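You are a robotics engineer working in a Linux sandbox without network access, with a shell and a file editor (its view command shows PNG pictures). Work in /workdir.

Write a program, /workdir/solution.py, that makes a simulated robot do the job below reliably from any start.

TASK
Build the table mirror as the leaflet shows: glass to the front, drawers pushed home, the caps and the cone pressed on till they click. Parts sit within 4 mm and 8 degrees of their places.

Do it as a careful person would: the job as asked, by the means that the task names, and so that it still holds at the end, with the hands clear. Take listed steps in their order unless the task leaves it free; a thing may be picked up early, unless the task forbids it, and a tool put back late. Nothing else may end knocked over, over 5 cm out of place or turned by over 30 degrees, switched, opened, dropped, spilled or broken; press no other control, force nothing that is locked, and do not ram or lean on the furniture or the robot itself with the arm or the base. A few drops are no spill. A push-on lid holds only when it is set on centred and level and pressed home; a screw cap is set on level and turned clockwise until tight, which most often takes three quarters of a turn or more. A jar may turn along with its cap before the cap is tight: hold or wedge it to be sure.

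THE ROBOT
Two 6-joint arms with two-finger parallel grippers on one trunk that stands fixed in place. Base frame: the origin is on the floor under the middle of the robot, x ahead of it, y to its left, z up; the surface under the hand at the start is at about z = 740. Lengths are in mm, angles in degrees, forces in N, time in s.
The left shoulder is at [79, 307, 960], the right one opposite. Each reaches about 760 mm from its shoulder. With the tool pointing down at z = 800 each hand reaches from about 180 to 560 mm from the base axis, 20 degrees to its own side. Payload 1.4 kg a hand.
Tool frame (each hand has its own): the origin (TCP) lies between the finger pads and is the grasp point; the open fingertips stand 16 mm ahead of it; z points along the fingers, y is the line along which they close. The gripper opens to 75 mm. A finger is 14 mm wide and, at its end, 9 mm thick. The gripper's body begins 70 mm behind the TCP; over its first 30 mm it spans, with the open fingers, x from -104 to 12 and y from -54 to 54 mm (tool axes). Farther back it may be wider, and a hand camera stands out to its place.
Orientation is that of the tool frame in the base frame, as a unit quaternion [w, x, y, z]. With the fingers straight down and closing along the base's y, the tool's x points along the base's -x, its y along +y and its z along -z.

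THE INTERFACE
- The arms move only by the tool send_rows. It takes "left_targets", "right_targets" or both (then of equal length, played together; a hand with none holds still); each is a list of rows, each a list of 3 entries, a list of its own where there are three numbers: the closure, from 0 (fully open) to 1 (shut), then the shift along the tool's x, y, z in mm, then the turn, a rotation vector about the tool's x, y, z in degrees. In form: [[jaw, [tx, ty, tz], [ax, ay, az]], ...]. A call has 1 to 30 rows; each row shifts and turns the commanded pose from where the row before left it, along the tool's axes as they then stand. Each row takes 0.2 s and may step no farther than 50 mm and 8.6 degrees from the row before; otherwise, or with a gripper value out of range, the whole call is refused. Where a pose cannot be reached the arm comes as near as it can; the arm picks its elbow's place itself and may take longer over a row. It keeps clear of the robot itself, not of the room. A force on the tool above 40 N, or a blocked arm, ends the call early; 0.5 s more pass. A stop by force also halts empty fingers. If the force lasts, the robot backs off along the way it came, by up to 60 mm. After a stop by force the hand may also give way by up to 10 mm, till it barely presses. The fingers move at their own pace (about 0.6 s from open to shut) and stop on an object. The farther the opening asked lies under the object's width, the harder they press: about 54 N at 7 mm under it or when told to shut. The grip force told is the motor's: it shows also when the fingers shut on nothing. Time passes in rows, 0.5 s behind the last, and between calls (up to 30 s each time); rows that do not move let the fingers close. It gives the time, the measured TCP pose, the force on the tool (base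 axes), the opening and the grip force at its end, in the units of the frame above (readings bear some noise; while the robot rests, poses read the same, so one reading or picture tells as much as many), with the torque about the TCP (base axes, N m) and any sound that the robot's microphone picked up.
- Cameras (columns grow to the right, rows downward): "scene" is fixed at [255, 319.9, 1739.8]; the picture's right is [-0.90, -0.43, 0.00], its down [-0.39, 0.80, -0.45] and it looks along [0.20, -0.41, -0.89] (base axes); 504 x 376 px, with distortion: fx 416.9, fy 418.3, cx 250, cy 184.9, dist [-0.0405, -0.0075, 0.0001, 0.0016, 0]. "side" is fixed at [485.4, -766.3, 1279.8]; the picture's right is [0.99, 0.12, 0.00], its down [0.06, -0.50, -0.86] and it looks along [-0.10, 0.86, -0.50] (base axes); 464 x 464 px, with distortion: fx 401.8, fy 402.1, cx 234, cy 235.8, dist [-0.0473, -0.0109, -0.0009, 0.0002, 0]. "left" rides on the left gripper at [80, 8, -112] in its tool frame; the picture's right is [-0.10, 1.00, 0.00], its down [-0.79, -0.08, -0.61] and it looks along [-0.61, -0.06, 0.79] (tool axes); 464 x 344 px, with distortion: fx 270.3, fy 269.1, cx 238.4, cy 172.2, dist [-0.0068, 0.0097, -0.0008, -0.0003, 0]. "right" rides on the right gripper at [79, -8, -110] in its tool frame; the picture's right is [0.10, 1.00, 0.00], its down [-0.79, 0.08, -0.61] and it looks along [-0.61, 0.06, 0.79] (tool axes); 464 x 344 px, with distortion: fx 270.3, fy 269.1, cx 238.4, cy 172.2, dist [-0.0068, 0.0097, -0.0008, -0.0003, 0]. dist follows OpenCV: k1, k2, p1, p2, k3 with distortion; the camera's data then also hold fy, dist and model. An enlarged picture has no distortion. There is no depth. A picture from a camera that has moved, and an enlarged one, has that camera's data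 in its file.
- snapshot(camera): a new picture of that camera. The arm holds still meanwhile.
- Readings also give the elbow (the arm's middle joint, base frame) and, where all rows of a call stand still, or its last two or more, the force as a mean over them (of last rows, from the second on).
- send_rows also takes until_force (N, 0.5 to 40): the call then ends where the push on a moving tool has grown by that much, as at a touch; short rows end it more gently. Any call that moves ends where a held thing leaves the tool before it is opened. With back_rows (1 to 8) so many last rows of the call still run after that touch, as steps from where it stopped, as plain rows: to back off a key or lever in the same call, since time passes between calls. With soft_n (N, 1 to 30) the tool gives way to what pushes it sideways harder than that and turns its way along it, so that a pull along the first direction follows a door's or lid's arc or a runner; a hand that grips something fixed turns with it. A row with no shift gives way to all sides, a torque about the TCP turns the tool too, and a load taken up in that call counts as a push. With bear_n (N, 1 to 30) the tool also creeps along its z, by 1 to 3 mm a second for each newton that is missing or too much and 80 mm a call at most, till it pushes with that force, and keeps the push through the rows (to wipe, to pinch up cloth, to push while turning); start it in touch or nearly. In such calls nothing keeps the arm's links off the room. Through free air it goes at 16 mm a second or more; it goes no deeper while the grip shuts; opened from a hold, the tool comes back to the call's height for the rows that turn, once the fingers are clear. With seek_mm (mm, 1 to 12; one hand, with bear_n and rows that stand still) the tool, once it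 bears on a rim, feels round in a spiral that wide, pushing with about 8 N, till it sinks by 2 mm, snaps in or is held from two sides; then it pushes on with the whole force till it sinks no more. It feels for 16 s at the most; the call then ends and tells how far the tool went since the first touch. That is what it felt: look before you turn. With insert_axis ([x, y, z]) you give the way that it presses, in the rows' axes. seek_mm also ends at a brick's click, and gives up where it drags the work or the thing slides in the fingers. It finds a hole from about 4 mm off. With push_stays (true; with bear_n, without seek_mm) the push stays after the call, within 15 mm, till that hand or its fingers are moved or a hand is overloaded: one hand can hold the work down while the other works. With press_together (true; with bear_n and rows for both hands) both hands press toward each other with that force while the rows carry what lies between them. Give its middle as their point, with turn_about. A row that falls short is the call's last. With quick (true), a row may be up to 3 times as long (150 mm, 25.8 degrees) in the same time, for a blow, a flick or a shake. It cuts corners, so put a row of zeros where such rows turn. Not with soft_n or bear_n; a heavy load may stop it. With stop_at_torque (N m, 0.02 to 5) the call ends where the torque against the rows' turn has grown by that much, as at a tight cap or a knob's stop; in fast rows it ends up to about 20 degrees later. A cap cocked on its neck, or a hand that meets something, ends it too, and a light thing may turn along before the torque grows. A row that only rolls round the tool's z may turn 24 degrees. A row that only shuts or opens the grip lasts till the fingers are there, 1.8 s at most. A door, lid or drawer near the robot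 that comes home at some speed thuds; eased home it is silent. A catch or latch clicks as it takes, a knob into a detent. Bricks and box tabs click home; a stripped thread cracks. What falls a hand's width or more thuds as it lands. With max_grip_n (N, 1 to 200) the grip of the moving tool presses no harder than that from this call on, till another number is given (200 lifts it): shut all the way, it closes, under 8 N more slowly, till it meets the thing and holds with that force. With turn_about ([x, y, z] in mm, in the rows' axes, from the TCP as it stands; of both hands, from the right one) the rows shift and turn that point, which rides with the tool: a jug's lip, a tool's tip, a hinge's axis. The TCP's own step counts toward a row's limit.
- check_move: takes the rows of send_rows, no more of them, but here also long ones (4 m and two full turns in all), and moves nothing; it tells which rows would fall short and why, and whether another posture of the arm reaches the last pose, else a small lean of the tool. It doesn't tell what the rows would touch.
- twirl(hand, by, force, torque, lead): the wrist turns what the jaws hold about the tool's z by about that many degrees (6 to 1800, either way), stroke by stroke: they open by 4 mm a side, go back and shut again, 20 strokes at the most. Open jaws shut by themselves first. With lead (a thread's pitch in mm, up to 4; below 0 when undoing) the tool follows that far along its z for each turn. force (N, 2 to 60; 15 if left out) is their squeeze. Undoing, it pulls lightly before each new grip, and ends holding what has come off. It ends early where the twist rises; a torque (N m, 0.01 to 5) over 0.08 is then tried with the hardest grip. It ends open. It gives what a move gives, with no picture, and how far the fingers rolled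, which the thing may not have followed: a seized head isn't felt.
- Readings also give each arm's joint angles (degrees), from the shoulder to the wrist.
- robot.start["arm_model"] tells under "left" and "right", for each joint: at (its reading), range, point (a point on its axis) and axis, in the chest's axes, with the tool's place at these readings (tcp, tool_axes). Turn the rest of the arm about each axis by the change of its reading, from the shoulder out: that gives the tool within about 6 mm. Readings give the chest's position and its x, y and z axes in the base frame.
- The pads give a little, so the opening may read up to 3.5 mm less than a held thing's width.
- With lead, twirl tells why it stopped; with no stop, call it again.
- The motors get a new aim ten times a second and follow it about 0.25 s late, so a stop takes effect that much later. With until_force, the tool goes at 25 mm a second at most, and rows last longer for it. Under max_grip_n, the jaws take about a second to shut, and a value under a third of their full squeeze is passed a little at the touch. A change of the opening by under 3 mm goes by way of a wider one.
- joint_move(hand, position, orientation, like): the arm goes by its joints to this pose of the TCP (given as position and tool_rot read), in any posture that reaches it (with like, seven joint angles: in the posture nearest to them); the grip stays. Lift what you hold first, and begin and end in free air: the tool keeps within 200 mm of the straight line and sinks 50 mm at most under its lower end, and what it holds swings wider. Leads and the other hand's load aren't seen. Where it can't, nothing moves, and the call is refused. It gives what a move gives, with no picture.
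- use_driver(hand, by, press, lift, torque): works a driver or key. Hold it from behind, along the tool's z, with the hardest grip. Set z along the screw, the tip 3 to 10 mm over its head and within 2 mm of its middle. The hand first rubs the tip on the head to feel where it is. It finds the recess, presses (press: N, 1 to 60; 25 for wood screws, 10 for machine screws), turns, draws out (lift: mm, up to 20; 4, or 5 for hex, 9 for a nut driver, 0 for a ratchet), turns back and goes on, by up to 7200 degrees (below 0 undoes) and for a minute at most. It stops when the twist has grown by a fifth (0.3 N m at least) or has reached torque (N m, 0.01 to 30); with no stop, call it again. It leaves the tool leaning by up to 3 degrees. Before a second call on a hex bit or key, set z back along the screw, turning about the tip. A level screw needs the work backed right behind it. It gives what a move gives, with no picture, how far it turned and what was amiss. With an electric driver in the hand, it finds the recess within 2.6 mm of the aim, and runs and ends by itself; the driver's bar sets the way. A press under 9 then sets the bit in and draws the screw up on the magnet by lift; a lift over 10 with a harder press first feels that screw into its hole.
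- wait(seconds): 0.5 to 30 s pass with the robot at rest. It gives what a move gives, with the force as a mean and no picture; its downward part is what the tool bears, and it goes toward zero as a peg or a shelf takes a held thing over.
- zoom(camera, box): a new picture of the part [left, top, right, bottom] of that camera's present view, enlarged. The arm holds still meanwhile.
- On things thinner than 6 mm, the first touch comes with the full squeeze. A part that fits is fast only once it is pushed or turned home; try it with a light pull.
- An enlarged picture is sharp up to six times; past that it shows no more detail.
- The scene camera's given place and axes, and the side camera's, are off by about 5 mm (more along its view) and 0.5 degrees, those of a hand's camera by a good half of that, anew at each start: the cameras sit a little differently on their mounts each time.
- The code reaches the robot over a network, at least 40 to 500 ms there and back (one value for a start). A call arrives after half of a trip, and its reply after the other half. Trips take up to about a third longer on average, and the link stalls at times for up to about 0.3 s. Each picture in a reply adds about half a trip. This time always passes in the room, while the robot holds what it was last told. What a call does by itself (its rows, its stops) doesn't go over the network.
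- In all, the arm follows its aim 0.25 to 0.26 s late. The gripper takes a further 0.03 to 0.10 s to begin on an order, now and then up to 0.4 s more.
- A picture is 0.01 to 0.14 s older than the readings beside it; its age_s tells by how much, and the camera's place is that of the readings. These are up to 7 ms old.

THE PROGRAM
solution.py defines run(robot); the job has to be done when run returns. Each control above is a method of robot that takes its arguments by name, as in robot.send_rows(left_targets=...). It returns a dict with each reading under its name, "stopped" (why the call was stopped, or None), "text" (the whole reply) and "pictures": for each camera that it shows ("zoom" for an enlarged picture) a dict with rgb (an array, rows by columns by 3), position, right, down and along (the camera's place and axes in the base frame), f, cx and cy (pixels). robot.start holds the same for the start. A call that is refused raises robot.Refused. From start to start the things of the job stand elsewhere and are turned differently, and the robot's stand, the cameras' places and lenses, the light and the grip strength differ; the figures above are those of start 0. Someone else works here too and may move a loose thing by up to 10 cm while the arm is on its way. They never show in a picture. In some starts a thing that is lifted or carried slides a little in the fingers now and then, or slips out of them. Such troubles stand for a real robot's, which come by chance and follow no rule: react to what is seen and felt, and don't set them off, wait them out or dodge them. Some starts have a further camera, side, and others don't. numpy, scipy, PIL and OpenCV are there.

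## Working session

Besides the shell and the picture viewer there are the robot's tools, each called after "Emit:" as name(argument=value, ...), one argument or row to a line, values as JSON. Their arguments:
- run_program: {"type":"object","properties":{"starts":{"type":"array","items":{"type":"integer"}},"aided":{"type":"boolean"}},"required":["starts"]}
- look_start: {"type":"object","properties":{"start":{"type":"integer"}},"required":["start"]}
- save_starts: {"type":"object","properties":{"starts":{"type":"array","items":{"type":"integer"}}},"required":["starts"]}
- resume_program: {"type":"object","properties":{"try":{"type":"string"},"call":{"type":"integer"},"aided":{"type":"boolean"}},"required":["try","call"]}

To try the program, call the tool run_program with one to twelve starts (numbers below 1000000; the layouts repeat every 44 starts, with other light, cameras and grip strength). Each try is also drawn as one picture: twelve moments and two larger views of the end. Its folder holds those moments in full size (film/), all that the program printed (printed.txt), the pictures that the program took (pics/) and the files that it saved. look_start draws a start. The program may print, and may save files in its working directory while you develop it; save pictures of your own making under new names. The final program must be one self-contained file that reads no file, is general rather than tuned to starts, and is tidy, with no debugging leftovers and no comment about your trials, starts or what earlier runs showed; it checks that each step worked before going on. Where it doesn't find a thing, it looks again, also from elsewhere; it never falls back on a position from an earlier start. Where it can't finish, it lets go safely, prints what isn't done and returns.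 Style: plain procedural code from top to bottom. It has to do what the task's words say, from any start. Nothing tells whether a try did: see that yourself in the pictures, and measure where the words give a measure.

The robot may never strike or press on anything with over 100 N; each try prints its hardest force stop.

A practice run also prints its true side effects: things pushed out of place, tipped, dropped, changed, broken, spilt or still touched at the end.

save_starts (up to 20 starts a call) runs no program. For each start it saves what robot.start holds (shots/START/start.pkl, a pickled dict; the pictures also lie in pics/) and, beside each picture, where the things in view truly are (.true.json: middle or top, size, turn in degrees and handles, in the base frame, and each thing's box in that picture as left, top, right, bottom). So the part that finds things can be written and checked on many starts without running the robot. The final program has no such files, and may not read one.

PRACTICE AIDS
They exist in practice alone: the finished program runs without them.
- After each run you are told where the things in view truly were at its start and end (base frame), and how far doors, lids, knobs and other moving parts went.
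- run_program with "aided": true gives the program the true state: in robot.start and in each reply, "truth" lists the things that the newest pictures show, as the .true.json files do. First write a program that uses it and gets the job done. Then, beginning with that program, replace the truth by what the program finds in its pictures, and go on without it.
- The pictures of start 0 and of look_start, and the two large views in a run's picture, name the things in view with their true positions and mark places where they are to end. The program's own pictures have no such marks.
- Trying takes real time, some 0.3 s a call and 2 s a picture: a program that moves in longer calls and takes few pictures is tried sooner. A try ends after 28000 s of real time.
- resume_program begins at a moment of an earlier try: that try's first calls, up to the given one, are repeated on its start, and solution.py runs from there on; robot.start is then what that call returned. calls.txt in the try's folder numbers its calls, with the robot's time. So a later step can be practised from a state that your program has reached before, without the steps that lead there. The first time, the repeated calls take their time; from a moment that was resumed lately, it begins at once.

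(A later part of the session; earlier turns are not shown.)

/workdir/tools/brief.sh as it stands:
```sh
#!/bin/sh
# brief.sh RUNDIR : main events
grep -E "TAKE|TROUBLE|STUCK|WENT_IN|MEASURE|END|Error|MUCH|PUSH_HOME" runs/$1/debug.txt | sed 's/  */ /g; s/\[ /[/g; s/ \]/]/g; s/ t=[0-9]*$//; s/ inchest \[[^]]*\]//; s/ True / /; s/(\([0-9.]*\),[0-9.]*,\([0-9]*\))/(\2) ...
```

```bash
cd /workdir && cat src/job.py | sed -n 340,660p
```

```text
        unsure = [name for name, (score, at) in best.items() if score < SURE or not sits_well(name, at)]
        if not unsure:
            break
        if T is not None:
            go_to_look(hand, T)
        near = np.vstack([apply(PLACE[name], shape_of(name)['corners']) for name in unsure])
        verdict = look(hand, 'chest', near, True)
        if verdict == 'gone' and T is not None:
            raise Trouble('the chest is not where it was')
        for name in unsure * (verdict == 'found'):
            at, score, plain = measure(name, SEATED[name], spread(*PLAY[kind_of(name)]))
            if score > SURE and kind_of(name) == 'post' and name not in DONE:
                check_fork(name, PLACE['chest'] @ at)
            if score > max(best[name][0], FOUND):
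                best[name] = score, at
            elif plain:
                absent.add(name)
    for name, (score, at) in best.items():
        if at is None and name in absent:
            unseat(name)
        elif at is None or sits_well(name, at):
            set_on_chest(name, SEATED[name] if at is None else settled(name, at))
            DONE.add(name)
        else:
            set_on_chest(name, at)
            DONE.discard(name)
    amiss = [name for name in names if name not in DONE]
    if amiss:
        raise Trouble('not well seated: ' + ', '.join(amiss))


# ---------------------------------------------------------------- the leaflet's steps

def in_lane(chest, names, margin):
    """Those of the loose parts that lie in the room which the work needs round the chest, or within a margin of it."""
    lane = lane_of(chest)[:, None, :2]
    return [name for name in names if name in PLACE and name not in SEATED
            and np.linalg.norm(lane - apply(PLACE[name], shape_of(name)['probes'])[:, :2], axis=2).min() < margin]


def set_chest():
    """Stand the chest where the work on it is easy, with the dish out of the way; elsewhere, if it was cramped."""
    cramped = JOB.pop('cramped', False)
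    for name in in_lane(PLACE['chest'], DRAWERS, 9)[:cramped * (JOB['troubles'] % 2)]:
        return put_by(name, lane_of(PLACE['chest']))
    JOB['tight'] += [PLACE['chest']] * cramped
    poses, costs = chest_places()
    present = np.inf if tilt_of(PLACE['chest']) > 2 or cramped else chest_costs(PLACE['chest'][None], -1)[0] + crowding(PLACE['chest'])
    stays = present <= costs.min() + (20 if SEATED else 4)
    best = PLACE['chest'] if stays else poses[costs.argmin()]
    for name in in_lane(best, ['dish'], 22):
        put_by(name, lane_of(best))
    if not stays:
        near = alike(poses, best, 0.2, 25) & (costs < costs.min() + 3)
        put_down(fetch('chest', poses[near], costs[near], 20 * UP))


def went_in(name, part, shift, attempt):
    """Try to put the held part in its seat; a cap or the cone is pressed on till it clicks."""
    hand, kind = HELD['hand'], kind_of(name)
    JOB['heard'] = ''
    if kind == 'drawer':
        room = min(distance_between(finger, thing('chest')) for finger in hand_at(hand, part @ inv(HELD['T']), 58)[:2])
        return insert(part, shift, np.clip(1.2 * room - 3, -6, 8), 2.8 + 0.4 * attempt, 1.6) < 9
    if kind == 'dish':
        return hook_in(part) < 1.3 + attempt
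    left = insert(part, shift, 1.5, 4, min(1.6 + 0.5 * attempt, 3) if kind != 'mirror' else 0.4)
    if kind in ('post', 'mirror'):
        return left < 7
    for press in (3.5, 5.5, 7.5, 9.5):
        if left < DEPTH[kind] - 2 and 'snap' not in JOB['heard']:
            push(hand, shifted(part, -press * UP) @ inv(HELD['T']))
    return 'snap' in JOB['heard'] or (left < 2.5 and attempt > 0)


def slide_mirror(hand, x):
    """Slide the held mirror, which is so far off the middle, along its tabs."""
    if abs(x) > 0.7:
        move_to(hand, shifted(tool_pose(hand), 1.5 * UP - x * PLACE['chest'][:3, 0]), 1.5, 0.8)


def bring(name, seat):
    """Fetch a part, put it in its seat and let go of it; gives the hand that did so."""
    kind = kind_of(name)
    spots = LEADING.get(kind, circle(shape_of(name)['half'][0], 0, n=8))
    onto = ['chest'] + [n for n in SEATED if kind in ('mirror', 'cap') and kind_of(n) in ('post', 'mirror') and n != name]
    unseat(name)
    entry, shift = entry_of(name, seat)
    goals = PLACE['chest'] @ entry @ twins(name)
    goal = fetch(name, goals, np.zeros(len(goals)), PLACE['chest'][:3, :3] @ shift, onto)
    entry = entry @ twins(name)[np.abs(goals - goal).sum(axis=(1, 2)).argmin()]
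    hand = HELD['hand']
    closing = unit((inv(PLACE['chest']) @ goal @ inv(HELD['T']))[:3, 1] * (1, 1, 0))
    across = {'drawer': (1, 0, 0), 'mirror': (-1, 0, 0)}.get(kind, closing)
    other = unit(np.cross(shift, across))
    approach(lambda: PLACE['chest'] @ entry, PLACE['chest'][:3, :3] @ shift, onto)
    for attempt, (a, b) in enumerate([(0, 0), (0, 0), (0, 2), (0, -2), (1.5, 0), (-1.5, 0), (0, 4), (0, -4)]):
        aside = pose(a * np.array(across) + b * other * (0.6 if kind == 'drawer' else 1))
        line_up(lambda: PLACE['chest'] @ aside @ entry, PLACE['chest'][:3, :3] @ shift, spots, onto)
        if attempt and name != 'mirror' and gap_between(HELD['taken'], HELD['T'])[1] > 12:     # wrenched round in the fingers
            break
        if went_in(name, PLACE['chest'] @ aside @ entry, PLACE['chest'][:3, :3] @ shift, attempt):
            if name == 'mirror':
                see_place(onto, apply(held_pose(), spots))
                slide_mirror(hand, (inv(PLACE['chest']) @ held_pose())[0, 3])
            at = inv(PLACE['chest']) @ held_pose()
            set_on_chest(name, shifted(seat, (0, (at - seat)[1, 3], 0)) if kind == 'drawer' else entry)
            let_go()
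            if kind in ('cone', 'cap') and JOB['heard'].rfind('snap') <= JOB['heard'].rfind('pop'):
                raise Trouble(f'the {name} has not clicked on')
            return hand
        slide(hand, ARM[hand]['way out'], step=4)
    put_by(name)
    raise Trouble(f'the {name} does not go into its seat')


def plan_push(name):
    """The best hand, and its pose in the drawer's frame, for pushing on the drawer's knob with shut fingers."""
    home, options = PLACE['chest'] @ seats_of(name)[0], [(np.inf, None, None)]
    for aside, pitch, lean in [(0, 54, 0), *box((-90, -65, 65, 90), (0, 18, 34), (0, 15, 30))]:
        G = pose((0, 0, 17), (lean, 0, 0)) @ tool_down((0, 0, 0), 90 + aside, pitch) @ pose((0, 0, -11))
        G = shifted(G, (0, -13 - apply(G, box((-7, 7), (-10, 10), (7, 15)))[:, 1].max(), 0))
        stops = [home @ shifted(G, (0, 3, 0))] + [PLACE[name] @ shifted(G, (0, -14, z)) for z in (0, 25)]
        for hand in SIDE:
            cost = reach_cost(hand, stops) + np.abs(joints_for(hand, stops[1]) - read_joints(hand)).max() / 50 + abs(lean - 15) / 40
            if cost < min(options, key=lambda option: option[0])[0] and room_round(hand_at(hand, stops[0], 0), [name]) > 1.5:
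                room = min(min(room_round(hand_at(hand, T, 0)[2:]), trunk_room(hand, T), arm_room(hand, T),
                               over_ground(hand_at(hand, T, 0)[2:]) - 6,
                               room_round(hand_at(hand, T, 0)[:2], ['chest', *SEATED])) for T in stops)
                options.append((cost + room_cost(room), hand, G))
    cost, hand, G = min(options, key=lambda option: option[0])
    if np.isinf(cost):
        JOB['cramped'] = True
        raise Trouble(f'the {name} cannot be reached to push it home')
    return hand, G


def see_drawer(hand, name):
    """Measure a drawer that stands out of its bay."""
    if look(hand, 'chest', apply(PLACE[name], box((-36, 36), (-15, 25), (0, 40))), True) != 'found':
        raise Trouble('the chest is not where it was')
    at, score, _ = measure(name, SEATED[name], spread(0.8, 5, 1.5, 3, 0.4, 0.8))
    if score < FOUND:
        unseat(name)
        raise Trouble(f'the {name} is not seen in its bay')
    set_on_chest(name, at)


def push_home(name):
    """Push a drawer by its knob to its stop; the light chest may give way a little."""
    home = seats_of(name)[0]
    hand, G = plan_push(name)
    park(OTHER[hand])
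    ARM[hand]['gap'] = 0
    travel(hand, PLACE[name] @ shifted(G, (0, -20, 22)))
    if look(hand, 'chest', anew=True) in ('gone', 'unclear'):
        raise Trouble('the chest is not where it was')
    ARM[hand]['way out'] = PLACE[name] @ shifted(G, (0, -20, 22))
    slide(hand, PLACE[name] @ shifted(G, (0, -14, 0)), step=6)
    move_to(hand, PLACE[name] @ shifted(G, (0, -7, 0)), 4)
    out = max((home - SEATED[name])[1, 3], 0)
    for y in np.linspace(-out, 3 + min(JOB['troubles'], 3), int(out / 20) + 2)[1:]:
        if push(hand, PLACE['chest'] @ home @ shifted(G, (0, y, 0))) @ PLACE['chest'][:3, 1] > 7:
            break
    set_on_chest(name, home)
    slide(hand, PLACE[name] @ shifted(G, (0, -14, 0)), PLACE[name] @ shifted(G, (0, -20, 22)), step=6)


def in_bay(name):
    """Whether a drawer lies deep enough in its bay to be pushed home."""
    at = inv(PLACE['chest'] @ seats_of(name)[0]) @ PLACE[name]
    return abs(at[0, 3]) < 5 and -62 < at[1, 3] < 4 and abs(at[2, 3]) < 11 and np.linalg.norm(rotvec(at)) < 14


def fit_drawer(name):
    if name not in SEATED:
        see_drawer(bring(name, seats_of(name)[0]), name)
    push_home(name)
    inspect([name])


def centre_mirror():
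    """Slide the mirror along its tabs to the middle."""
    seat, x = seats_of('mirror')[0], SEATED['mirror'][0, 3]
    unseat('mirror')
    plan = plan_carry('mirror', (PLACE['chest'] @ seat)[None], 0, UP, ['chest', *SEATED])
    if plan is None:
        raise Trouble('the mirror cannot be reached')
    take('mirror', dict(plan, turn=np.eye(4)), 0.5 * UP)
    slide_mirror(plan['hand'], x)
    set_on_chest('mirror', seat)
    let_go()


def fit_mirror():
    seat = seats_of('mirror')[0]
    off = (inv(PLACE['chest']) @ PLACE['mirror'] - seat)[:3] if 'mirror' in PLACE else np.inf
    if (np.abs(off) < [(0.2, 0.2, 0.2, 13), (0.2, 0.2, 0.2, 4), (0.2, 0.2, 0.2, 4)]).all():
        set_on_chest('mirror', inv(PLACE['chest']) @ PLACE['mirror'])
        centre_mirror()
    else:
        bring('mirror', seat)
    inspect(['mirror'])


def waiting(kind):
    return [name for name in PARTS if kind_of(name) == kind and name not in DONE]


def vacant(kind):
    """The seats for this kind of part in which none is done."""
    taken = [SEATED[name][0, 3] for name in DONE if kind_of(name) == kind]
    return [seat for seat in SEATS[kind] if all(abs(x - seat[0, 3]) > 30 for x in taken)]


def bother(name, seat):
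    """How ill it suits to go on with this part and seat.

    What is begun comes first, then what is easy; but the farther socket comes before the nearer, whose post would bar the way.
    """
    if name == HELD.get('name') or (name in SEATED and gap_between(SEATED[name], seat)[0] < 60):
        return -1000.0
    if kind_of(name) in ROUND:
        return np.linalg.norm((PLACE[name] - PLACE['chest'] @ seat)[:2, 3])
    entry, shift = entry_of(name, seat)
    errand = name, PLACE['chest'] @ entry @ twins(name), 0, PLACE['chest'][:3, :3] @ shift, ['chest']
    plan = plan_carry(*errand) or plan_detour(*errand)
    cost = plan['cost'] if plan else 1000
    return cost - (kind_of(name) == 'post') * np.linalg.norm(apply(PLACE['chest'], seat[:3, 3]) - PLACE.get('stand', seat)[:3, 3]) / 10


def next_step():
    """Do the first step of the leaflet that is still open; tells whether there was one."""
    kind = next((kind for kind in ('drawer', 'cone', 'dish', 'post', 'mirror', 'cap') if waiting(kind)), None)
    if HELD.get('name') == 'chest':
        put_by('chest')
    require('chest', *waiting(kind))
    for name in sorted(UNSURE & set(PLACE)):
        examine(name)
    for name in DRAWERS:
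        if name in PLACE and name not in SEATED and in_bay(name):
            set_on_chest(name, inv(PLACE['chest']) @ PLACE[name])
    if all(name in DRAWERS or (name in DONE and kind_of(name) != 'post') for name in SEATED) and JOB.pop('chest unset', False):
        set_chest()
    elif kind == 'drawer':
        fit_drawer(min(waiting(kind), key=lambda name: bother(name, seats_of(name)[0])))
    elif kind == 'mirror':
        fit_mirror()
    elif kind:
        name, seat = min(((name, seat) for name in waiting(kind) for seat in vacant(kind)), key=lambda pair: bother(*pair))
        inspect([name], bring(name, seat))
    else:
        inspect(PARTS[1:])
    return kind is not None


def recover():
    """Get the hands out of the way and take a new look at everything."""
    command('wait', seconds=1.0)
    if HELD and not still_held():
        HELD.clear()
    for hand in SIDE:
        way_out = ARM[hand].pop('way out', None)
        if way_out is not None:
            set_gap(hand, ARM[hand]['gap'])
            slide(hand, way_out, step=6)
        if np.abs(read_joints(hand) - PARKED).max() > 4 and tool_pose(hand)[2, 3] < 960:
            slide(hand, raised(hand, tool_pose(hand), np.clip(990 - tool_pose(hand)[2, 3], 0, 90)), step=10)
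    survey()
    for hand in SIDE:
        if not ARM[hand].get('tuned'):
            calibrate(hand)
    JOB['chest unset'] = True


def lay_down():
    """Lower what is held, however it lies in the fingers, on to the freest place in reach, and let go of it."""
    hand, name = HELD['hand'], HELD['name']
    corners = apply(held_pose(), shape_of(name)['corners'])
    parts = np.array([shifted(held_pose(), spot - np.r_[corners.mean(axis=0)[:2], corners[:, 2].min()])
                      for spot in board_poses(20, (0,))[:, :3, 3]])
    tools = parts @ inv(HELD['T'])
    T = tools[(reach_cost(hand, [tools, along(tools, 30 * UP)]) - np.minimum(free_room(name, parts), 50)).argmin()]
    travel(hand, shifted(T, 30 * UP))
    slide(hand, shifted(T, -2 * UP), step=3, until_force=8)
    let_go()


def wind_up():
    """Put down what is still held and take the hands away."""
    for action in (recover, lambda: HELD and put_by(HELD['name']), lambda: HELD and lay_down(), recover):
        try:
            action()
        except SETBACKS as trouble:
            print('Trouble:', trouble)


def run(robot):
    cv2.setNumThreads(1)
    begin(robot)
    most_done = 0
    while JOB['troubles'] < MOST_TROUBLES:
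        try:
            recover()
            while next_step():
                if len(DONE) > most_done:
                    most_done, JOB['troubles'] = len(DONE), 0
            park_both()
            print('The mirror is built.')
            return
        except SETBACKS as trouble:
            print('Trouble:', trouble)
            JOB['troubles'] += 1
    wind_up()
    print('Not done:', ', '.join(name for name in PARTS[1:] if name not in DONE) or 'the last check')
```

```bash
cd /workdir && cat src/move.py; cat tools/st.py; cat hook.py
```

```text
from cell import *


# ---------------------------------------------------------------- keeping clear

def block(xs, ys, zs):
    return make_shape([(box(xs, ys, zs), '')], step=200, skin_step=500)


# the table, the board, and the space beside the board in which other things may stand (in the board's frame)
GROUND = [block((-900, 900), (-200, 900), (-90, -8)), block((-300, 300), (-150, 150), (-20, 0))]
LEFT_OF = [block((-400, 0), (-140, 330), (-8, 85)), block((-400, -50), (-140, 330), (-8, 142))]
RIGHT_OF = block((0, 400), (-200, 330), (-8, 45))
BEHIND = make_shape([(np.vstack([box((-260, 280), (0, 300), (-8,)), box((-260, 280), (70, 300), (260,))]), '')],
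                    step=200, skin_step=500)


BARE = (-325, 195)     # how far to the left of the board's middle, and behind it, the table is sure to be bare


def note_elbow_room():
    """The table is likely to be bare as far out as a part lies on it, and a little farther."""
    pts = np.vstack([apply(inv(PLACE['board']) @ PLACE[name], shape_of(name)['corners']) for name in PLACE if name != 'board'])
    left, back = JOB.get('elbow room', BARE)
    JOB['elbow room'] = min(left, pts[:, 0].min() - 34), max(back, pts[:, 1].max() + 25)


def hand_at(hand, T, gap):
    return gripper_at(T, gap, 'hulls') + [(SHAPES['bracket'], T), (SHAPES['camera'], T @ ARM[hand]['mount'])]


def wall_room(probes, left, back, far):
    walls = [(LEFT_OF[0], (left, 0, 0)), (LEFT_OF[1], (left, 0, 0)), (RIGHT_OF, (335, 0, 0)), (BEHIND, (0, back, 0))]
    return min(distance_to(shape, PLACE['board'] @ pose(at), probes, far) for shape, at in walls) + 4


def room_round(pieces, but=(), far=25.0):
    """Least distance, up to far, of the (shape, pose) pieces from the things and from what is beside the board."""
    probes = np.vstack([apply(T, shape['probes']) for shape, T in pieces])
    room = wall_room(probes, *BARE, far)
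    if room < 6:
        room = min(6 + room / 12, wall_room(probes, *JOB['elbow room'], far))
    return min([room] + [distance_between(piece, thing(name), far) for piece in pieces for name in PLACE
                         if name != 'board' and name not in but])


def over_ground(pieces):
    probes = np.vstack([apply(T, shape['probes']) for shape, T in pieces])
    return min(distance_to(shape, PLACE['board'], probes) for shape in GROUND)


def arm_room(hand, T, but=()):
    """Least distance of the wrist and the forearm from the things."""
    frames = links(hand, inverse(hand, T))
    elbow, wrist, last = (frames[i][:3, 3] for i in (2, 3, 4))
    pts = np.array([last, wrist, 0.7 * wrist + 0.3 * elbow])
    return min(distance_to(*thing(name), pts, 80) for name in PLACE if name not in but) - 42


def trunk_room(hand, T):
    """Least distance of the hand from the robot's trunk, as the hand truly lies and as the robot reads it."""
    return min(distance_to(*TRUNK, apply(at, shape['probes'])) - spare - (13 if k < 3 else 0)
               for tool, spare in ((T, 3), (forward(hand, joints_for(hand, T)), 0))
               for k, (shape, at) in enumerate(hand_at(hand, tool, 75) + load_of(hand, tool)))


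def arms_apart(hand, T):
    """Least distance of the arm with its tool at T from the other arm, beyond what the robot by itself keeps between them."""
    chains, ends = [], [(-80, 0, -85), (40, 0, -115), (0, 0, -30)]
    for side, tool in ((hand, T), (OTHER[hand], tool_pose(OTHER[hand]))):
        elbow, wrist, last = (frame[:3, 3] for frame in links(side, inverse(side, tool))[2:5])
        chains.append(np.vstack([elbow, (elbow + wrist) / 2, wrist, last, apply(tool, ends)]))
    room = np.linalg.norm(chains[0][:, None] - chains[1], axis=2).min() - 175
    return max(room, 6 + room / 25)


def clearance(hand, T):
    pieces = hand_at(hand, T, ARM[hand]['gap']) + load_of(hand, T)
    return min(room_round(pieces), over_ground(pieces), arm_room(hand, T), trunk_room(hand, T), arms_apart(hand, T))


# ---------------------------------------------------------------- moving

def aim_of(hand):
    """The joint readings that the arm would have if it touched nothing."""
    return read_joints(hand) if ARM[hand].get('aim') is None else ARM[hand]['aim']


def jaw_of(hand):
    return 1 - ARM[hand]['gap'] / 75 if HELD.get('hand') != hand else 1.0


def still_held():
    return read_gap(HELD['hand']) > max(HELD['way']['width'] - 5.5, 1.0)


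def rows_through(hand, joints):
    rows, last = [], forward(hand, aim_of(hand))
    for q in joints:
        T = forward(hand, q)
        rows.append([float(jaw_of(hand)), (inv(last) @ T)[:3, 3].tolist(), rotvec(inv(last) @ T).tolist()])
        last = T
    return rows


def play(hand, rows, **options):
    """Send the rows; tells whether they were stopped at a touch that was asked for."""
    ARM[hand]['aim'] = None
    for first in range(0, len(rows), 30):
        reply = command('send_rows', **{hand + '_targets': rows[first:first + 30]}, **options)
        stopped = reply['stopped']
        if 'would meet' in reply['text']:
            raise Trouble(f'the {hand} hand came too near the trunk or the other arm')
        if HELD.get('hand') == hand and not still_held():
            JOB['drops'][HELD['name']] = [(middle_of(shape_of(HELD['name']), held_pose()), UP)]
            raise Trouble(f"the {HELD['name']} has left the fingers")
        if stopped and 'until_force' not in options:
            raise Trouble(f'the {hand} arm was stopped: {stopped}')
        if stopped:
            return True
    return False


def line(A, B, step):
    distance, angle = gap_between(A, B)
    n = int(max(distance / step, angle / min(5, step / 4))) + 1
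    return np.array([blend(A, B, (i + 1) / n) for i in range(n)])


def slide(hand, *stops, step=12.0, **options):
    """Go straight from each true pose to the next."""
    stops = [pose_at(hand, aim_of(hand)), *stops]
    poses = np.vstack([line(A, B, step) for A, B in zip(stops, stops[1:])])
    return play(hand, rows_through(hand, joints_for(hand, poses)), **options)


def push(hand, *stops, step=3.0):
    """Aim at the poses though something may be in the way; gives how far the soft arm stays behind the last."""
    slide(hand, *stops, step=step)
    ARM[hand]['aim'] = joints_for(hand, stops[-1])
    return stops[-1][:3, 3] - tool_pose(hand)[:3, 3]


def move_to(hand, T, step=12.0, within=1.3):
    """Go straight to T and take up what the soft joints leave over; tells whether nothing held the hand off."""
    for tries in range(3):
        distance, angle = gap_between(tool_pose(hand), T)
        if tries and distance > 5:
            return False
        if distance < within and angle < within / 1.5:
            break
        slide(hand, T, step=step)
    return True


def set_gap(hand, gap):
    ARM[hand]['gap'], aim = float(np.clip(gap, 0, 75)), ARM[hand].get('aim')
    play(hand, [[jaw_of(hand), [0, 0, 0], [0, 0, 0]]])
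    ARM[hand]['aim'] = aim


def toward_shoulder(hand, T):
    return unit((BASE_X - T[0, 3], SIDE[hand] * BASE_Y - T[1, 3], 0))


def raised(hand, T, height):
    """T lifted by the height; where the joints ask for it, drawn toward the shoulder or lifted less."""
    inward = toward_shoulder(hand, T)
    options = sorted(box(np.linspace(0, height, 8), range(0, 200, 10), (0,)), key=lambda o: 3 * o[0] + o[1])
    poses = np.array([shifted(T, (height - less) * UP + d * inward) for less, d, _ in options])
    return poses[np.minimum(margin_of(joints_for(hand, poses)), 3).argmax()]


def leg(hand, qa, qb, step=24.0):
    """Joint angles from one posture to another: along a straight line where the joints allow it."""
    joints = np.vstack([qa, joints_for(hand, line(pose_at(hand, qa), pose_at(hand, qb), step))])
    if np.abs(np.diff(joints, axis=0)).max() < 12 and margin_of(joints).min() > min(margin_of(joints[[0, -1]]).min(), 4) - 1:
        return joints[1:]
    turn = np.abs(qb - qa)
    return np.linspace(qa, qb, int(max(turn[:3].sum() * 8 / step, turn.sum() / 7)) + 2)[1:]


def bends(hand, start, goal):
    """Postures by way of which to go from one pose to another: none, then ever higher ones, then with the arm folded."""
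    yield []
    for height in max(start[2, 3], goal[2, 3]) + np.array([0, 25, 50, 85, 125, 170]):
        up, down = ([raised(hand, T, lift) for lift in sorted({min(height - T[2, 3], 75), height - T[2, 3]})] for T in (start, goal))
        yield [joints_for(hand, T) for T in up + down[::-1]]
    yield [np.r_[joints_for(hand, T)[0], PARKED[1:5], joints_for(hand, T)[5]] for T in (start, goal)]


def route(hand, goal):
    """The lowest way to the goal that keeps clear, as joint angles, with its least clearance."""
    start, best = tool_pose(hand), (-999.0, None)
    enough = min(16, clearance(hand, start) - 2, clearance(hand, goal) - 2)
    for between in bends(hand, start, goal):
        postures = [read_joints(hand), *between, joints_for(hand, goal)]
        joints = np.vstack([leg(hand, a, b) for a, b in zip(postures, postures[1:])])
        room = 99.0
        for q in joints:
            room = min(room, clearance(hand, pose_at(hand, q)))
            if room < best[0]:
                break
        best = max(best, (room, joints), key=lambda b: b[0])
        if best[0] >= enough:
            break
    return best[1], best[0] - min(enough, 5)


def travel(hand, goal):
    joints, room = route(hand, goal)
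    if room < 0:
        raise Trouble(f'the {hand} hand has no free way')
    ARM[hand]['way out'] = None
    play(hand, rows_through(hand, joints))
    if HELD.get('hand') != hand and abs(read_gap(hand) - ARM[hand]['gap']) > 4:
        set_gap(hand, ARM[hand]['gap'])


def park(hand):
    if np.abs(read_joints(hand) - PARKED).max() < 4:
        return
    if 'board' in PLACE:
        travel(hand, pose_at(hand, PARKED))
    else:
        play(hand, rows_through(hand, np.linspace(read_joints(hand), PARKED, 24)[1:]))


def park_both():
    """Park the hands, first the one that has the freer way."""
    for hand in sorted(SIDE, key=lambda hand: -route(hand, pose_at(hand, PARKED))[1]) if 'board' in PLACE else SIDE:
        park(hand)


def viewpoint(hand, spot, distances, headings, pitches=(0, 12, 24)):
    """A free pose from which the hand's camera sees the spot a little above the fingers, or None."""
    for heading, distance, pitch in box(headings, distances, pitches):
        T = tool_down((0, 0, 0), heading, pitch)
        T = shifted(T, spot - apply(T @ ARM[hand]['mount'], distance * unit((0, -0.2, 1))))
        if margin_of(joints_for(hand, T)) > 8 and clearance(hand, T) > 20:
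            return T
    return None


def stand_off(hand, T):
    """A free pose above T, and near it."""
    ahead = unit(T[:3, :3] @ (-1, 0, 1) * (1, 1, 0))
    for up, on in sorted(box((45, 80, 120), (0, -40, 40), (0,))[:, :2], key=np.linalg.norm):
        at = raised(hand, shifted(T, on * ahead), up)
        if margin_of(joints_for(hand, at)) > 2 and clearance(hand, at) > 12:
            return at
    return T


def watch(T):
    """Bring the free hand, if it has a way, to where it best sees the load of the tool at T from another side."""
    holder, hand = HELD['hand'], OTHER[HELD['hand']]
    load = load_of(holder, T)
    middle, others = middle_of(*load[0]), [part + (1.2,) for part in gripper_at(T, read_gap(holder))] + screens()

    def worth(at):
        rays = (unit(middle - apply(tool, ARM[side]['mount'][:3, 3])) for side, tool in ((holder, T), (hand, at)))
        return outline(sight_of(hand, at), load, others)[2].sum() * np.linalg.norm(np.cross(*rays))

    ARM[hand]['gap'], spot = 75, (middle + middle_of(*thing('chest'))) / 2
    headings = (50, 35, 65, 20, 80)[:max(5 - JOB['troubles'], 0)]
    poses = [viewpoint(hand, spot, (420, 480, 360), [-SIDE[hand] * heading], (32, 22, 42)) for heading in headings]
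    for at in sorted((at for at in poses if at is not None), key=worth, reverse=True):
        if route(hand, at)[1] >= 0:
            return travel(hand, at)
"""at(run, n): module with the state of a run after call n, whose robot replays the recorded replies"""
import sys,os,pickle; sys.path.insert(0,'/workdir/tools')
os.environ['REPLAY']='1'
import build, numpy as np, cv2
from mont import mont
_R={}
def replies(run):
    if run not in _R:
        out=[]
        with open(f'/workdir/runs/{run}/replies.pkl','rb') as f:
            out.append((None,None,pickle.load(f)))
            try:
                while True: out.append(pickle.load(f))
            except EOFError: pass
        _R[run]=out
    return _R[run]
class Robot:
    class Refused(Exception): pass
    def __init__(s,run,n):
        s.R=replies(run); s.n=n
        s.start=next(r[2] for r in s.R[n::-1] if 'left_position' in r[2])
    def __getattr__(s,control):
        def f(**kw):
            s.n+=1; c,k,r=s.R[s.n]
            assert c==control,(s.n,c,control)
            return dict(r,pictures={c:dict(p,rgb=cv2.imdecode(p['rgb'],1)) for c,p in r.get('pictures',{}).items()})
        return f
os.makedirs('/tmp/w',exist_ok=True)
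m=build.load(True)
m._say=lambda *a:print(*a)
def at(run,n):
    os.chdir('/tmp/w')
    m.restore(Robot(run,n),run,n)
    m._D['last']=next((r[2]['truth'] for r in replies(run)[n::-1] if r[2].get('truth')),[])
    return m
def draw(view,things,others=(),scale=2,col=(0,255,255),sp=6,r=10):
    im=cv2.resize(view['rgb'][...,::-1],None,fx=scale,fy=scale,interpolation=cv2.INTER_CUBIC).copy()
    if things:
        for p in m.project(view,m.outline(view,things,others,spacing=sp)[0])[0]:
            q=(p+0.5)*scale-0.5
            cv2.circle(im,(int(q[0]*16),int(q[1]*16)),r,col,-1,cv2.LINE_AA,4)
    return im
def show(hand,scale=2,sp=7,r=14,out='/workdir/v/a.png',which=None,extra=()):
    T=m.tool_pose(hand)
    th=[m.thing(n) for n in m.PLACE]+m.load_of(hand,T)+list(extra); ot=[p+(1.0,) for p in m.gripper_at(T,m.read_gap(hand))]
    vs=m.JOB['views'] if which is None else [m.JOB['views'][which]]
    ims=[draw(v,th,ot,scale,sp=sp,r=r) for v in vs]
    h=min(len(i) for i in ims)
    cv2.imwrite(out,np.hstack([i[:h] for i in ims]))
import os as _o
_start = int(_o.getcwd().split('start')[-1])
_drop = {132: {'post': [0.5, 0.3]}, 133: {'post': [0.85], 'back': [1]}, 134: {'dish': [0.5, 0.8], 'cap': [0.6]},
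         135: {'post': [0.15], 'back': [1]}, 136: {'cone': [0.5], 'cap': [0.8, 0.3]}, 137: {'drawer': [0.5, 0.8], 'dish': [0.9]},
         138: {'post': [0.6], 'cone': [0.85], 'back': [1]}, 139: {'post': [0.7, 0.5], 'dish': [0.4]}}.get(_start, {})
_travel0 = travel
def travel(hand, goal):
    kind = kind_of(HELD['name']) if HELD.get('hand') == hand else None
    if _drop.get(kind) and gap_between(tool_pose(hand), goal)[0] > 90:
        joints, room = route(hand, goal)
        rows = rows_through(hand, joints)
        rows = rows[:max(1, int(len(rows) * _drop[kind].pop(0)))]
        ARM[hand]['way out'] = None
        _say('DROPPING', kind)
        play(hand, rows[:-1] + [[0.3] + rows[-1][1:]] + [[0.3, [0, 0, 0], [0, 0, 0]]] * 2 + [[1.0, [0, 0, 0], [0, 0, 0]]] * 5)
    _travel0(hand, goal)
_approach0 = approach
def approach(goal, shift, onto=()):
    _approach0(goal, shift, onto)
    if HELD['name'] == 'mirror' and onto and _drop.get('back'):
        _drop['back'].pop()
        put_by('mirror')
        raise Trouble('test: mirror put back')
```

```bash
cd /workdir && for s in 134 136; do echo == $s; sh tools/brief.sh 038_start$s "MEASURE\|WENT_IN" | cut -c1-220 | tail -45; done; ls runs/038_start134 runs/038_start134/dbg | head -60
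```

```text
== 134
[32] TAKE chest right pitch 12 w 22.4 cost 6.2
[51] TAKE pink left pitch 30 w 58 cost 0.0
[89] PUSH_HOME pink
[101] TAKE green left pitch 30 w 58 cost 2.2
[105] green moved MUCH [1.2 4.3 -0.4 0.2 0.8 1.6] r[-0.6 0.5 1.5] err [-1.8 1.3 -0.3] ttilt 0
[133] PUSH_HOME green
[145] TAKE purple left pitch 30 w 58 cost 0.6
[182] PUSH_HOME purple
[194] TAKE cone right pitch 12 w 23.8 cost 0.3
[223] TAKE dish left pitch 44 w 44.2 cost 5.0
[226] TROUBLE the dish is not seen where it was
[240] TROUBLE the dish cannot be put by
[250] TAKE chest left pitch 12 w 22.4 cost 7.3
[269] TROUBLE the dish cannot be put by
[279] TAKE chest left pitch 12 w 22.4 cost 8.6
[298] TROUBLE the dish cannot be put by
[308] TAKE chest left pitch 12 w 22.4 cost 9.7
[327] TROUBLE the dish cannot be put by
[337] TAKE chest left pitch 12 w 22.4 cost 9.4
[356] chest moved MUCH [0.3 -2.2 0. 0. 0. -0.1]
[356] TROUBLE the dish cannot be put by
[366] TAKE chest left pitch 12 w 22.4 cost 20.2
[385] TROUBLE the dish cannot be put by
[395] TAKE chest left pitch 0 w 22.4 cost 19.8
[414] TROUBLE the dish cannot be put by
[424] TAKE chest right pitch 12 w 22.4 cost 21.7
[444] TROUBLE the dish cannot be put by
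[456] TAKE chest right pitch 12 w 22.4 cost 21.3
[475] TROUBLE the dish cannot be put by
[491] END t=1340 cpu=112
== 136
[32] TAKE purple left pitch 24 w 58 cost 2.1
[64] PUSH_HOME purple
[76] TAKE pink left pitch 30 w 58 cost 0.3
[112] PUSH_HOME pink
[125] TAKE green left pitch 18 w 58 cost 2.5
[136] chest moved MUCH [2.1 -1.8 0. 0. 0. -0.2]
[161] PUSH_HOME green
[176] TAKE cone right pitch 12 w 23.8 cost 0.3
[188] TROUBLE the cone has left the fingers
[205] TAKE cone right pitch 30 w 23.8 cost 2.2
[221] held cone slid MUCH [-0.4 0.5 0.5 3.3 -1. -0.] r[-2.8 2. -91.8] err [-0.2 -0.5 -0.] ttilt 3
[230] chest moved MUCH [2.1 -1.5 0. 0. 0. -0.6]
[233] chest moved MUCH [-2.2 1.5 0. 0. 0. 0.6]
[243] TAKE dish left pitch 37 w 44.2 cost 1.1
[248] dish moved MUCH [0.6 1.1 -0.5 13.4 11.5 -0.1] r[-22.2 6.5 147.] err [-1.2 -1. -2.1] ttilt 16
[276] TAKE post 1 left pitch 36 w 13.8 cost 0.6
[280] post 1 moved MUCH [0.2 3.2 0.9 0.9 -2.1 7.6] r[-0.1 0.5 63.7] err [-2. -0.6 0.4] ttilt 0
[309] TAKE post 2 right pitch 24 w 13.8 cost 0.0
[313] post 2 moved MUCH [-0.9 -2.3 0.2 -0.8 -1.4 1.2] r[-0.1 -0.2 55.8] err [-0.7 -0.6 -0.1] ttilt 0
[339] TAKE mirror right pitch 30 w 9.8 cost 0.2
[343] mirror moved MUCH [0.6 3.9 0.3 -0.3 -0.9 -0.7] r[0.7 0.2 55.6] err [-2.8 -2.6 -0.1] ttilt 0
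[376] TAKE cap 2 right pitch 12 w 26.6 cost 0.0
[381] cap 2 moved MUCH [2.6 -2.1 0.2 0. -0. -0.] r[0.5 0.5 145.7] err [0.2 0.8 0.4] ttilt 0
[388] TROUBLE the cap 2 has left the fingers
[401] TAKE cap 2 left pitch 24 w 26.61384255622203 cost 16.7
[404] TROUBLE the cap 2 is not seen where it was
[418] TAKE cap 2 left pitch 32 w 26.613842556222032 cost 5.0
[428] TROUBLE the cap 2 has left the fingers
[441] TROUBLE the cap 2 cannot be put by
[449] TROUBLE the cap 2 cannot be put by
[455] TROUBLE the cap 2 cannot be put by
[461] TROUBLE the cap 2 cannot be put by
[467] TROUBLE the cap 2 cannot be put by
[473] TROUBLE the cap 2 cannot be put by
[479] TROUBLE the cap 2 cannot be put by
[491] END t=1314 cpu=129
runs/038_start134:
calls.txt
dbg
debug.txt
film
film.png
pics
printed.txt
replies.pkl
solution.py
states.pkl

runs/038_start134/dbg:
0011s.jpg
0015.jpg
0019.jpg
0021.jpg
0026.jpg
0030.jpg
0032.jpg
0035.jpg
0037.jpg
0042.jpg
0045.jpg
0051.jpg
0055.jpg
0057.jpg
0064.jpg
0065.jpg
0067.jpg
0069.jpg
0070.jpg
0072.jpg
0074.jpg
0075.jpg
0077.jpg
0079.jpg
0080.jpg
0089.jpg
0092.jpg
0101.jpg
0105.jpg
0107.jpg
0113.jpg
0114.jpg
0116.jpg
0118.jpg
0119.jpg
0121.jpg
0123.jpg
0124.jpg
0133.jpg
0136.jpg
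0145.jpg
0149.jpg
0151.jpg
0157.jpg
0158.jpg
0160.jpg
0162.jpg
```

```bash
cd /workdir && cat src/cell.py
```

```text
from find import *
from kin import *


# ---------------------------------------------------------------- the robot, and where its hands truly are

JOB = {}       # the robot, its last readings, its cameras
ARM = {}       # for each hand: its calibration, its camera's mount, the opening asked
HELD = {}      # the part in a hand: hand, name, pose in the tool's frame now and as taken, way of holding it
DONE = set()   # the parts that are known to sit as they should
ROOM_MIDDLE = pose((400, 0, FELT_Z))
DRIFT = 0.2    # degrees by which a joint's error wanders with the posture


class Trouble(Exception):
    """A step did not go as planned."""


SETBACKS = (Trouble, LookupError, ValueError)     # a fit or a plan may also come up empty


def command(control, **arguments):
    try:
        reply = getattr(JOB['robot'], control)(**arguments)
    except JOB['robot'].Refused as refusal:
        raise Trouble(f'the robot refused: {refusal}')
    if 'left_position' in reply:
        JOB['now'] = reply
    JOB['heard'] += ' ' + str(reply.get('heard', ''))
    return reply


def read_pose(hand):
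    w, x, y, z = JOB['now'][hand + '_tool_rot']
    T = shifted(np.eye(4), JOB['now'][hand + '_position'])
    T[:3, :3] = Rotation.from_quat([x, y, z, w]).as_matrix()
    return T


def read_joints(hand):
    return inverse(hand, read_pose(hand))


def read_gap(hand):
    return JOB['now'][hand + '_finger_gap']


def errors_of(x):
    """Joint, tool and base errors in a calibration vector."""
    return x[:6] + x[6:12], pose(x[12:15], x[15:18]), ROOM_MIDDLE @ pose(x[18:21], x[21:]) @ inv(ROOM_MIDDLE)


def pose_at(hand, q, x=None):
    """The tool's true pose at these joint readings."""
    joints, tool, base = errors_of(ARM[hand]['x'] if x is None else x)
    return base @ forward(hand, q + joints) @ tool


def joints_for(hand, T):
    """The joint readings that truly give this tool pose, or these."""
    joints, tool, base = errors_of(ARM[hand]['x'])
    return inverse(hand, inv(base) @ T @ inv(tool)) - joints


def tool_pose(hand):
    return pose_at(hand, read_joints(hand))


def begin(robot):
    for store in (JOB, ARM, HELD, SEATED, DONE, PLACE, DOUBT, UNSURE, PHANTOMS):
        store.clear()
    JOB.update(robot=robot, now=robot.start, casts={}, fix={}, drops={}, heard='', troubles=0, tight=[])
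    command('wait', seconds=0.5)
    for hand in SIDE:
        view = take_view(hand)
        ARM[hand] = {'x': np.zeros(24), 'q': read_joints(hand), 'gap': 75.0,
                     'mount': inv(read_pose(hand)) @ view['told'], 'lens': {'K': view['K'], 'size': view['size']},
                     'P': spread(*[2.5] * 6, *[DRIFT] * 6, 2, 2, 3, 0.4, 0.4, 0.4, 9, 9, 5, 0.4, 0.4, 0.6)}


def hand_doubt(hand, pivot):
    """How the tool moves, about the pivot, with each number of the calibration; this ages with the posture."""
    arm, q = ARM[hand], read_joints(hand)
    fade = np.ones(24)
    fade[6:12] = np.exp(-0.02 - np.abs(q - arm['q']).max() / 25)
    arm['x'], arm['q'] = arm['x'] * fade, q
    arm['P'] = arm['P'] * np.outer(fade, fade) + np.diag(DRIFT ** 2 * (1 - fade ** 2))
    back = inv(pose_at(hand, q))
    return np.array([as_vector(pose_at(hand, q, arm['x'] + 0.1 * d) @ back, pivot) / 0.1 for d in np.eye(24)]).T


def learn(hand, H, error, cov):
    """Take in a measured error of the tool's pose, with the covariance that is left of it."""
    arm = ARM[hand]
    before = H @ arm['P'] @ H.T
    gain = arm['P'] @ H.T @ np.linalg.inv(before)
    arm['x'] = arm['x'] + gain @ error
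    arm['P'] = arm['P'] - gain @ (before - cov) @ gain.T


# ---------------------------------------------------------------- looking

def camera_pose(camera, told):
    return tool_pose(camera) @ ARM[camera]['mount'] if camera in ARM else JOB['fix'].get(camera, np.eye(4)) @ told


def take_view(camera, box=None):
    if box is None:
        view = make_view(command('snapshot', camera=camera)['pictures'][camera])
    else:
        view = make_view(command('zoom', camera=camera, box=[int(round(b)) for b in box])['pictures']['zoom'])
    view['cam'] = camera_pose(camera, view['told'])
    view.update(cast=np.median(JOB['casts'].get(camera, [(0, 0)]), axis=0).tolist(), shaded=camera in ARM)
    return view


def sight_of(hand, T):
    """The view, without a picture, that the hand's camera has with the tool at T."""
    return dict(ARM[hand]['lens'], cam=T @ ARM[hand]['mount'])


def zoom_on(hand, pts):
    """An enlarged view that holds the points."""
    wide = sight_of(hand, tool_pose(hand))
    uv = np.clip(project(wide, pts)[0], 0, wide['size'])
    size = wide['size'] * np.clip((np.ptp(uv, axis=0) / wide['size']).max() * 1.2, 1 / 3.5, 1)
    corner = np.clip((uv.min(axis=0) + uv.max(axis=0) - size) / 2, 0, wide['size'] - size)
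    return take_view(hand, np.r_[corner, corner + size])


def load_of(hand, T):
    """What the hand at pose T carries, as a list of (shape, pose)."""
    if HELD.get('hand') != hand:
        return []
    return moved(T @ HELD['T'], [(shape_of(HELD['name']), np.eye(4))] + riders_of(HELD['name']))


def held_pose():
    return tool_pose(HELD['hand']) @ HELD['T']


def hands_in_view():
    """The grippers, their load and the trunk, as (shape, pose, margin)."""
    parts = [part for hand in SIDE for part in gripper_at(tool_pose(hand), read_gap(hand)) + load_of(hand, tool_pose(hand))]
    return [part + (1.2,) for part in parts + [TRUNK]]


def match_room(views, name, slack, others, pivot, cov, start, move=np.eye(4)):
    """Lay all known things on the views, from first guesses of their shared motion and of the named one's own."""
    names = [other for other in PLACE if other != name and other not in SEATED]
    riders = [rider for rider in unsteady() if rider in PLACE]
    groups = [firm_body(other) for other in [name] + names] + [[thing(rider)] for rider in riders]
    slacks = [slack] + [DOUBT[other] for other in names] + [spread(3, 3, 1.5, 1.5, 1.5, 1.5)] * len(riders)
    moves = [start, move] + [np.eye(4)] * len(names) + [move if name == 'chest' else np.eye(4)] * len(riders)
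    fit = adjust(views, groups, slacks, others, pivot, cov, moves)
    return dict(fit, matched=fit['share'] @ fit['amount'])


def check_glass(view, others):
    """Turn the mirror's pose about if the view shows its painted back where the glass should be."""
    T = PLACE['mirror']
    pts = apply(T, along_y(np.vstack([circle(r, -5) for r in (20, 40)])))
    pts = pts[in_picture(view, project(view, pts)[0])]
    u, v = project(view, pts[unhidden(view, pts, [], others + screens(['mirror']))])[0].round().astype(int).T
    if len(u) > 20 and unit((T - view['cam'])[:3, 3]) @ T[:3, 1] > 0.4 and colour_map(view, 'rose')[v, u].mean() > 0.75:
        PLACE['mirror'] = T @ ABOUT
        unseat('mirror')
        raise Trouble('the mirror faces the other way')


def check_knob(view, name, others):
    """Turn a drawer's pose about if the view shows its knob at the other end."""
    poses = [PLACE[name], PLACE[name] @ pose((0, DRAWER_LENGTH, 0)) @ ABOUT]
    fits = [locate([view], [(shape_of(name), T)], others + screens([name]), leeway(name, 2, 1.5), 600) for T in poses]
    own, about = (fit['amount'] * (fit['score'] - 0.3) for fit in fits)
    if about > 1.2 * own + 5:
        PLACE[name] = fits[1]['move'] @ poses[1]
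        raise Trouble(f'the {name} faces the other way')


def check_fork(name, T):
    """Turn the pose T of a post if the last look's views show its fork at the other end, or its slot the other way."""
    poses = [T @ end @ pose(turn=(0, 0, yaw)) for end in (np.eye(4), pose((0, 0, POST_HEIGHT), (0, 180, 0))) for yaw in (0, 90)]
    others, cov = hands_in_view() + screens([name], -0.3), cov_about(spread(0.3, 0.3, 1, 0.2, 0.2, 1), T, T[:3, 3])
    fits = [adjust(JOB['views'], [[(SHAPES['fork'], at)]], [cov], others, T[:3, 3], EXACT, blur=(2, 1.1)) for at in poses]
    merits = [fit['amount'][0] * (fit['share'][0] - 0.4) for fit in fits]
    if max(merits) > max(1, merits[0] + 3):
        PLACE[name] = poses[np.argmax(merits)]
        unseat(name)
        raise Trouble(f'the {name} has its fork the other way')


def look(hand, name='board', near=(), anew=False):
    """Find the hand's camera among the known things, the named one from it, and what the hand holds.

    near gives points worth an enlarged view; anew says that the thing may have been pushed about.
    Tells whether the thing is 'found', 'hidden' or 'gone', or whether the view is 'unclear'.
    """
    pivot = apply(tool_pose(hand), (-20, 0, -100))
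    H = hand_doubt(hand, pivot)
    cov, slack = H @ ARM[hand]['P'] @ H.T, DOUBT[name] + anew * leeway(name, 1.5, 1)
    T, views, others = tool_pose(hand), [take_view(hand)], hands_in_view()
    views[0]['mask'] = covered(views[0], [other[:2] for other in others[:-1]], 3)
    starts = search(views[0], [thing(n) for n in PLACE], others, pivot, 1.5 * cov, 4000, keep=2)
    fit = max((match_room(views, name, slack, others, pivot, cov, M) for _, M in starts), key=lambda f: f['matched'], default=None)
    verdict = 'found' if fit and fit['matched'] > max(40, 0.35 * fit['amount'].sum()) else 'unclear'
    shared, move = fit['moves'][:2] if verdict == 'found' else (np.eye(4), np.eye(4))
    if verdict == 'found' and anew:
        body = moved(shared, [thing(n) for n in body_of(name)])
        around = others + [(shape, shared @ at, grow) for shape, at, grow in screens(body_of(name))]
        seen = locate(views, body, around, slack + leeway(name, 5, 3.5))
        if seen['score'] > FOUND and seen['amount'] > 8 and (seen['share'] > 0.52 or name == 'chest'):
            move = inv(shared) @ seen['move'] @ shared
            step = as_vector(move, middle_of(*thing(name)))
            slack = slack + np.outer(step, step)
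        else:
            verdict = 'hidden' if outline(views[0], body, around)[2].sum() < 1.2 * shape_of(name)['radius'] / 4 else 'gone'
    if len(near) and verdict in ('found', 'hidden'):
        views.append(zoom_on(hand, apply(shared, near)))
    if verdict != 'unclear':
        fit = match_room(views, name, slack, others, pivot, cov, shared, move)
        shared = fit['moves'][0]
        learn(hand, H, as_vector(inv(shared), pivot), fit['covs'][0])
    if verdict == 'found' and name != 'board':
        settle_on(name, fit['moves'][1] @ PLACE[name], fit['covs'][1])
    JOB['views'] = [dict(view, cam=inv(shared) @ view['cam']) for view in views]
    if verdict == 'found':
        JOB['casts'].setdefault(hand, []).append(cast_seen(JOB['views'][0], hands_in_view() + screens()))
    if verdict == 'found' and 'mirror' in PLACE:
        check_glass(JOB['views'][0], others)
    if verdict == 'found' and anew and name in DRAWERS and not lies_flat(name):
        check_knob(JOB['views'][0], name, others)
    if verdict == 'found' and anew and kind_of(name) == 'post':
        check_fork(name, PLACE[name])
    if HELD.get('hand') == hand:
        find_held(inv(shared) @ T)
    return verdict


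def measure(name, seat, play):
    """Find a part round a seat on the chest in the last look's views, given its play there.

    Gives its pose in the chest's frame, its score, and whether enough of it is in view to tell.
    """
    part = (shape_of(name), PLACE['chest'] @ seat)
    others = hands_in_view() + screens([name], -0.3)
    cov = cov_about(play, PLACE['chest'] @ pose(middle_of(part[0], seat)), middle_of(*part))
    views = sorted(JOB['views'], key=lambda view: outline(view, [part], others)[2].sum())
    fit = locate(views, [part], others, cov, 1000, False)
    plain = outline(views[-1], [part], others)[2].sum() > 12
    return inv(PLACE['chest']) @ fit['move'] @ part[1], fit['score'], plain


def shift_held(T, fit):
    """Take in a fit of the held part; the mirror lies flat between the pads, which is surer than a view of its edge."""
    if fit['score'] > FOUND:
        at = inv(T) @ fit['move'] @ T @ HELD['T']
        if HELD['name'] == 'mirror':
            at = pose(turn=np.degrees(np.cross(at[:3, 1], (0, np.sign(at[1, 1]), 0)))) @ at
            at[1, 3] = 0
        HELD.update(T=at, way=dict(HELD['way'], G=inv(at)))


def find_held(T):
    """Measure in the last look's views how the held part lies in the fingers of the tool at T; it may have slid there."""
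    part = load_of(HELD['hand'], T)
    others = [finger + (1.0,) for finger in gripper_at(T, read_gap(HELD['hand'])) + [TRUNK]] + screens()
    middle, aslant = middle_of(*part[0]), 6 if kind_of(HELD['name']) in ROUND else 0.6
    usual, slid = (cov_about(c, T, middle) for c in (spread(1, 0.7, 1, 0.6, 1.5, 0.6), spread(5, 0.7, 5, aslant, 9, 0.6)))
    fit, wider = (locate(JOB['views'], part, others, cov, tries, False) for cov, tries in ((usual, 600), (slid, 3000)))
    shift_held(T, wider if wider['share'] > fit['share'] + 0.08 and wider['score'] > fit['score'] else fit)


def look_across(hand, near):
    """The holding hand's camera cannot tell well how far off things are: measure its load from this other hand."""
    view, T = zoom_on(hand, near), tool_pose(HELD['hand'])
    load = load_of(HELD['hand'], T)
    others = hands_in_view() + screens([name for name in body_of('chest') if name not in unsteady()])
    chest = locate([view], firm_body('chest'), others, spread(2.5, 2.5, 1.5, 0.3, 0.3, 0.8), 1500, False)
    if chest['score'] > FOUND:
        view['cam'] = inv(chest['move']) @ view['cam']
        ray = np.r_[3 * unit(near.mean(axis=0) - apply(T, ARM[HELD['hand']]['mount'][:3, 3])), 0, 0, 0]
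        others = [finger + (2.0,) for finger in gripper_at(T, read_gap(HELD['hand']))] + screens()
        shift_held(T, locate([view], load, others, spread(0.8, 0.8, 0.8, 1, 1, 1) + np.outer(ray, ray), 1000, False))


def tune_mount(hand, cov):
    """Correct the camera's mount by where it sees the fingers; gives the covariance that is left."""
    wide, T = take_view(hand), tool_pose(hand)
    parts = gripper_at(T, read_gap(hand))
    tips = apply(T, box((-20, 8), (-read_gap(hand) / 2 - 8, read_gap(hand) / 2 + 8), (-25, 15)))
    if cov is None:
        cov = cov_about(spread(3.5, 3.5, 3.5, 0.25, 0.25, 0.25), wide['cam'], middle_of(*parts[0]))
    fit = locate([zoom_on(hand, tips), wide], parts[:2], [parts[2] + (2.0,)], cov, 2500, False)
    if fit['share'] < 0.6:
        return cov
    ARM[hand]['mount'] = inv(T) @ inv(fit['move']) @ wide['cam']
    return 2 * fit['cov']


def fix_camera(camera, wide, view):
    """Correct a fixed camera's place by the known things; the first one, which finds the board, also by the trunk."""
    first, eye, cov = not JOB['fix'], view['cam'][:3, 3], spread(6, 6, 9, 0.5, 0.5, 0.5)
    slack, others = DOUBT.get('board', spread(10, 10, 0.05, 0.02, 0.02, 2)), [TRUNK + (15,)]
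    starts = [M for _, M in search(view, [thing(name) for name in PLACE], others, eye, cov)] or [np.eye(4)]
    fit = max((match_room([view], 'board', slack, others, eye, cov, M) for M in starts), key=lambda f: f['matched'])
    fix = inv(fit['moves'][0])
    back = inv(find_ledge(dict(wide, cam=fix @ wide['cam']))) if first else np.eye(4)
    JOB['fix'][camera], view['cam'] = back @ fix, back @ fix @ view['cam']
    PLACE['board'], DOUBT['board'] = back @ fit['moves'][1] @ PLACE['board'], spread(0.7, 0.7, 0.1, 0.03, 0.03, 0.1)


def overview(camera):
    """A fixed camera's sharp view of the board and the table round it."""
    wide = take_view(camera)
    if 'board' not in PLACE:
        PLACE['board'], wide['cast'] = find_board(wide)
        if PLACE['board'] is None:
            del PLACE['board']
            return None
    ground = apply(PLACE['board'], box(np.linspace(-370, 370, 20), np.linspace(-200, 280, 13), (0,)))
    above = apply(PLACE['board'], box((-300, 300), (-150, 150), (130,)))
    uv = project(wide, ground)[0]
    uv = uv[in_picture(wide, uv)]
    size = wide['size'] * min(1, 1.15 * wide['K'][0, 0] / project(wide, PLACE['board'][:3, 3])[1])
    counts = np.ceil((np.ptp(uv, axis=0) - 4) / (size - 4)).astype(int)
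    tiles = [wide]
    for x, y, _ in box(*(np.linspace(a, b, n) for a, b, n in zip(uv.min(axis=0), uv.max(axis=0) - size, counts)), (0,)):
        corner = np.clip((x, y), 0, wide['size'] - size)
        if ((uv > corner + 6) & (uv < corner + size - 6)).all(axis=1).any():
            tiles.append(take_view(camera, np.r_[corner, corner + size]))
    view = dict(joined(tiles, np.vstack([ground, above]), 1.2), cast=wide['cast'])
    view['cast'] = cast_seen(view, [TRUNK + (15,)] + screens())
    JOB['casts'][camera] = [view['cast']]
    if camera not in JOB['fix']:
        fix_camera(camera, wide, view)
    return view


def take_stock(view, names):
    """See that the named things are where they were, and search the view for the others, which may have fallen."""
    for name in [name for name in names if name in PLACE]:
        group = body_of(name)
        fit = locate([view], [thing(n) for n in group], screens(group), DOUBT[name] + leeway(name, 3, 2))
        if fit['score'] > FOUND:
            settle_on(name, fit['move'] @ PLACE[name], fit['cov'])
        elif name != 'stand':
            forget(name)
    for name in [name for name in names if name not in PLACE]:
        fallen = kind_of(name) in FALLEN and (name in DOUBT or JOB['troubles'] > 0)
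        seek([view], name, blobs(view, name, 8 if kind_of(name) in ROUND else 3) + JOB['drops'].get(name, []), fallen)
        if name not in PLACE and kind_of(name) == 'cap' and fallen:
            tops = [apply(PLACE[top], box(range(-75, 76, 15), range(-45, 46, 15), (0,))) for top in TOPS if top in PLACE]
            seek([view], name, [(spot, UP) for top in tops for spot in top], False)
        if fallen:
            UNSURE.add(name)
```

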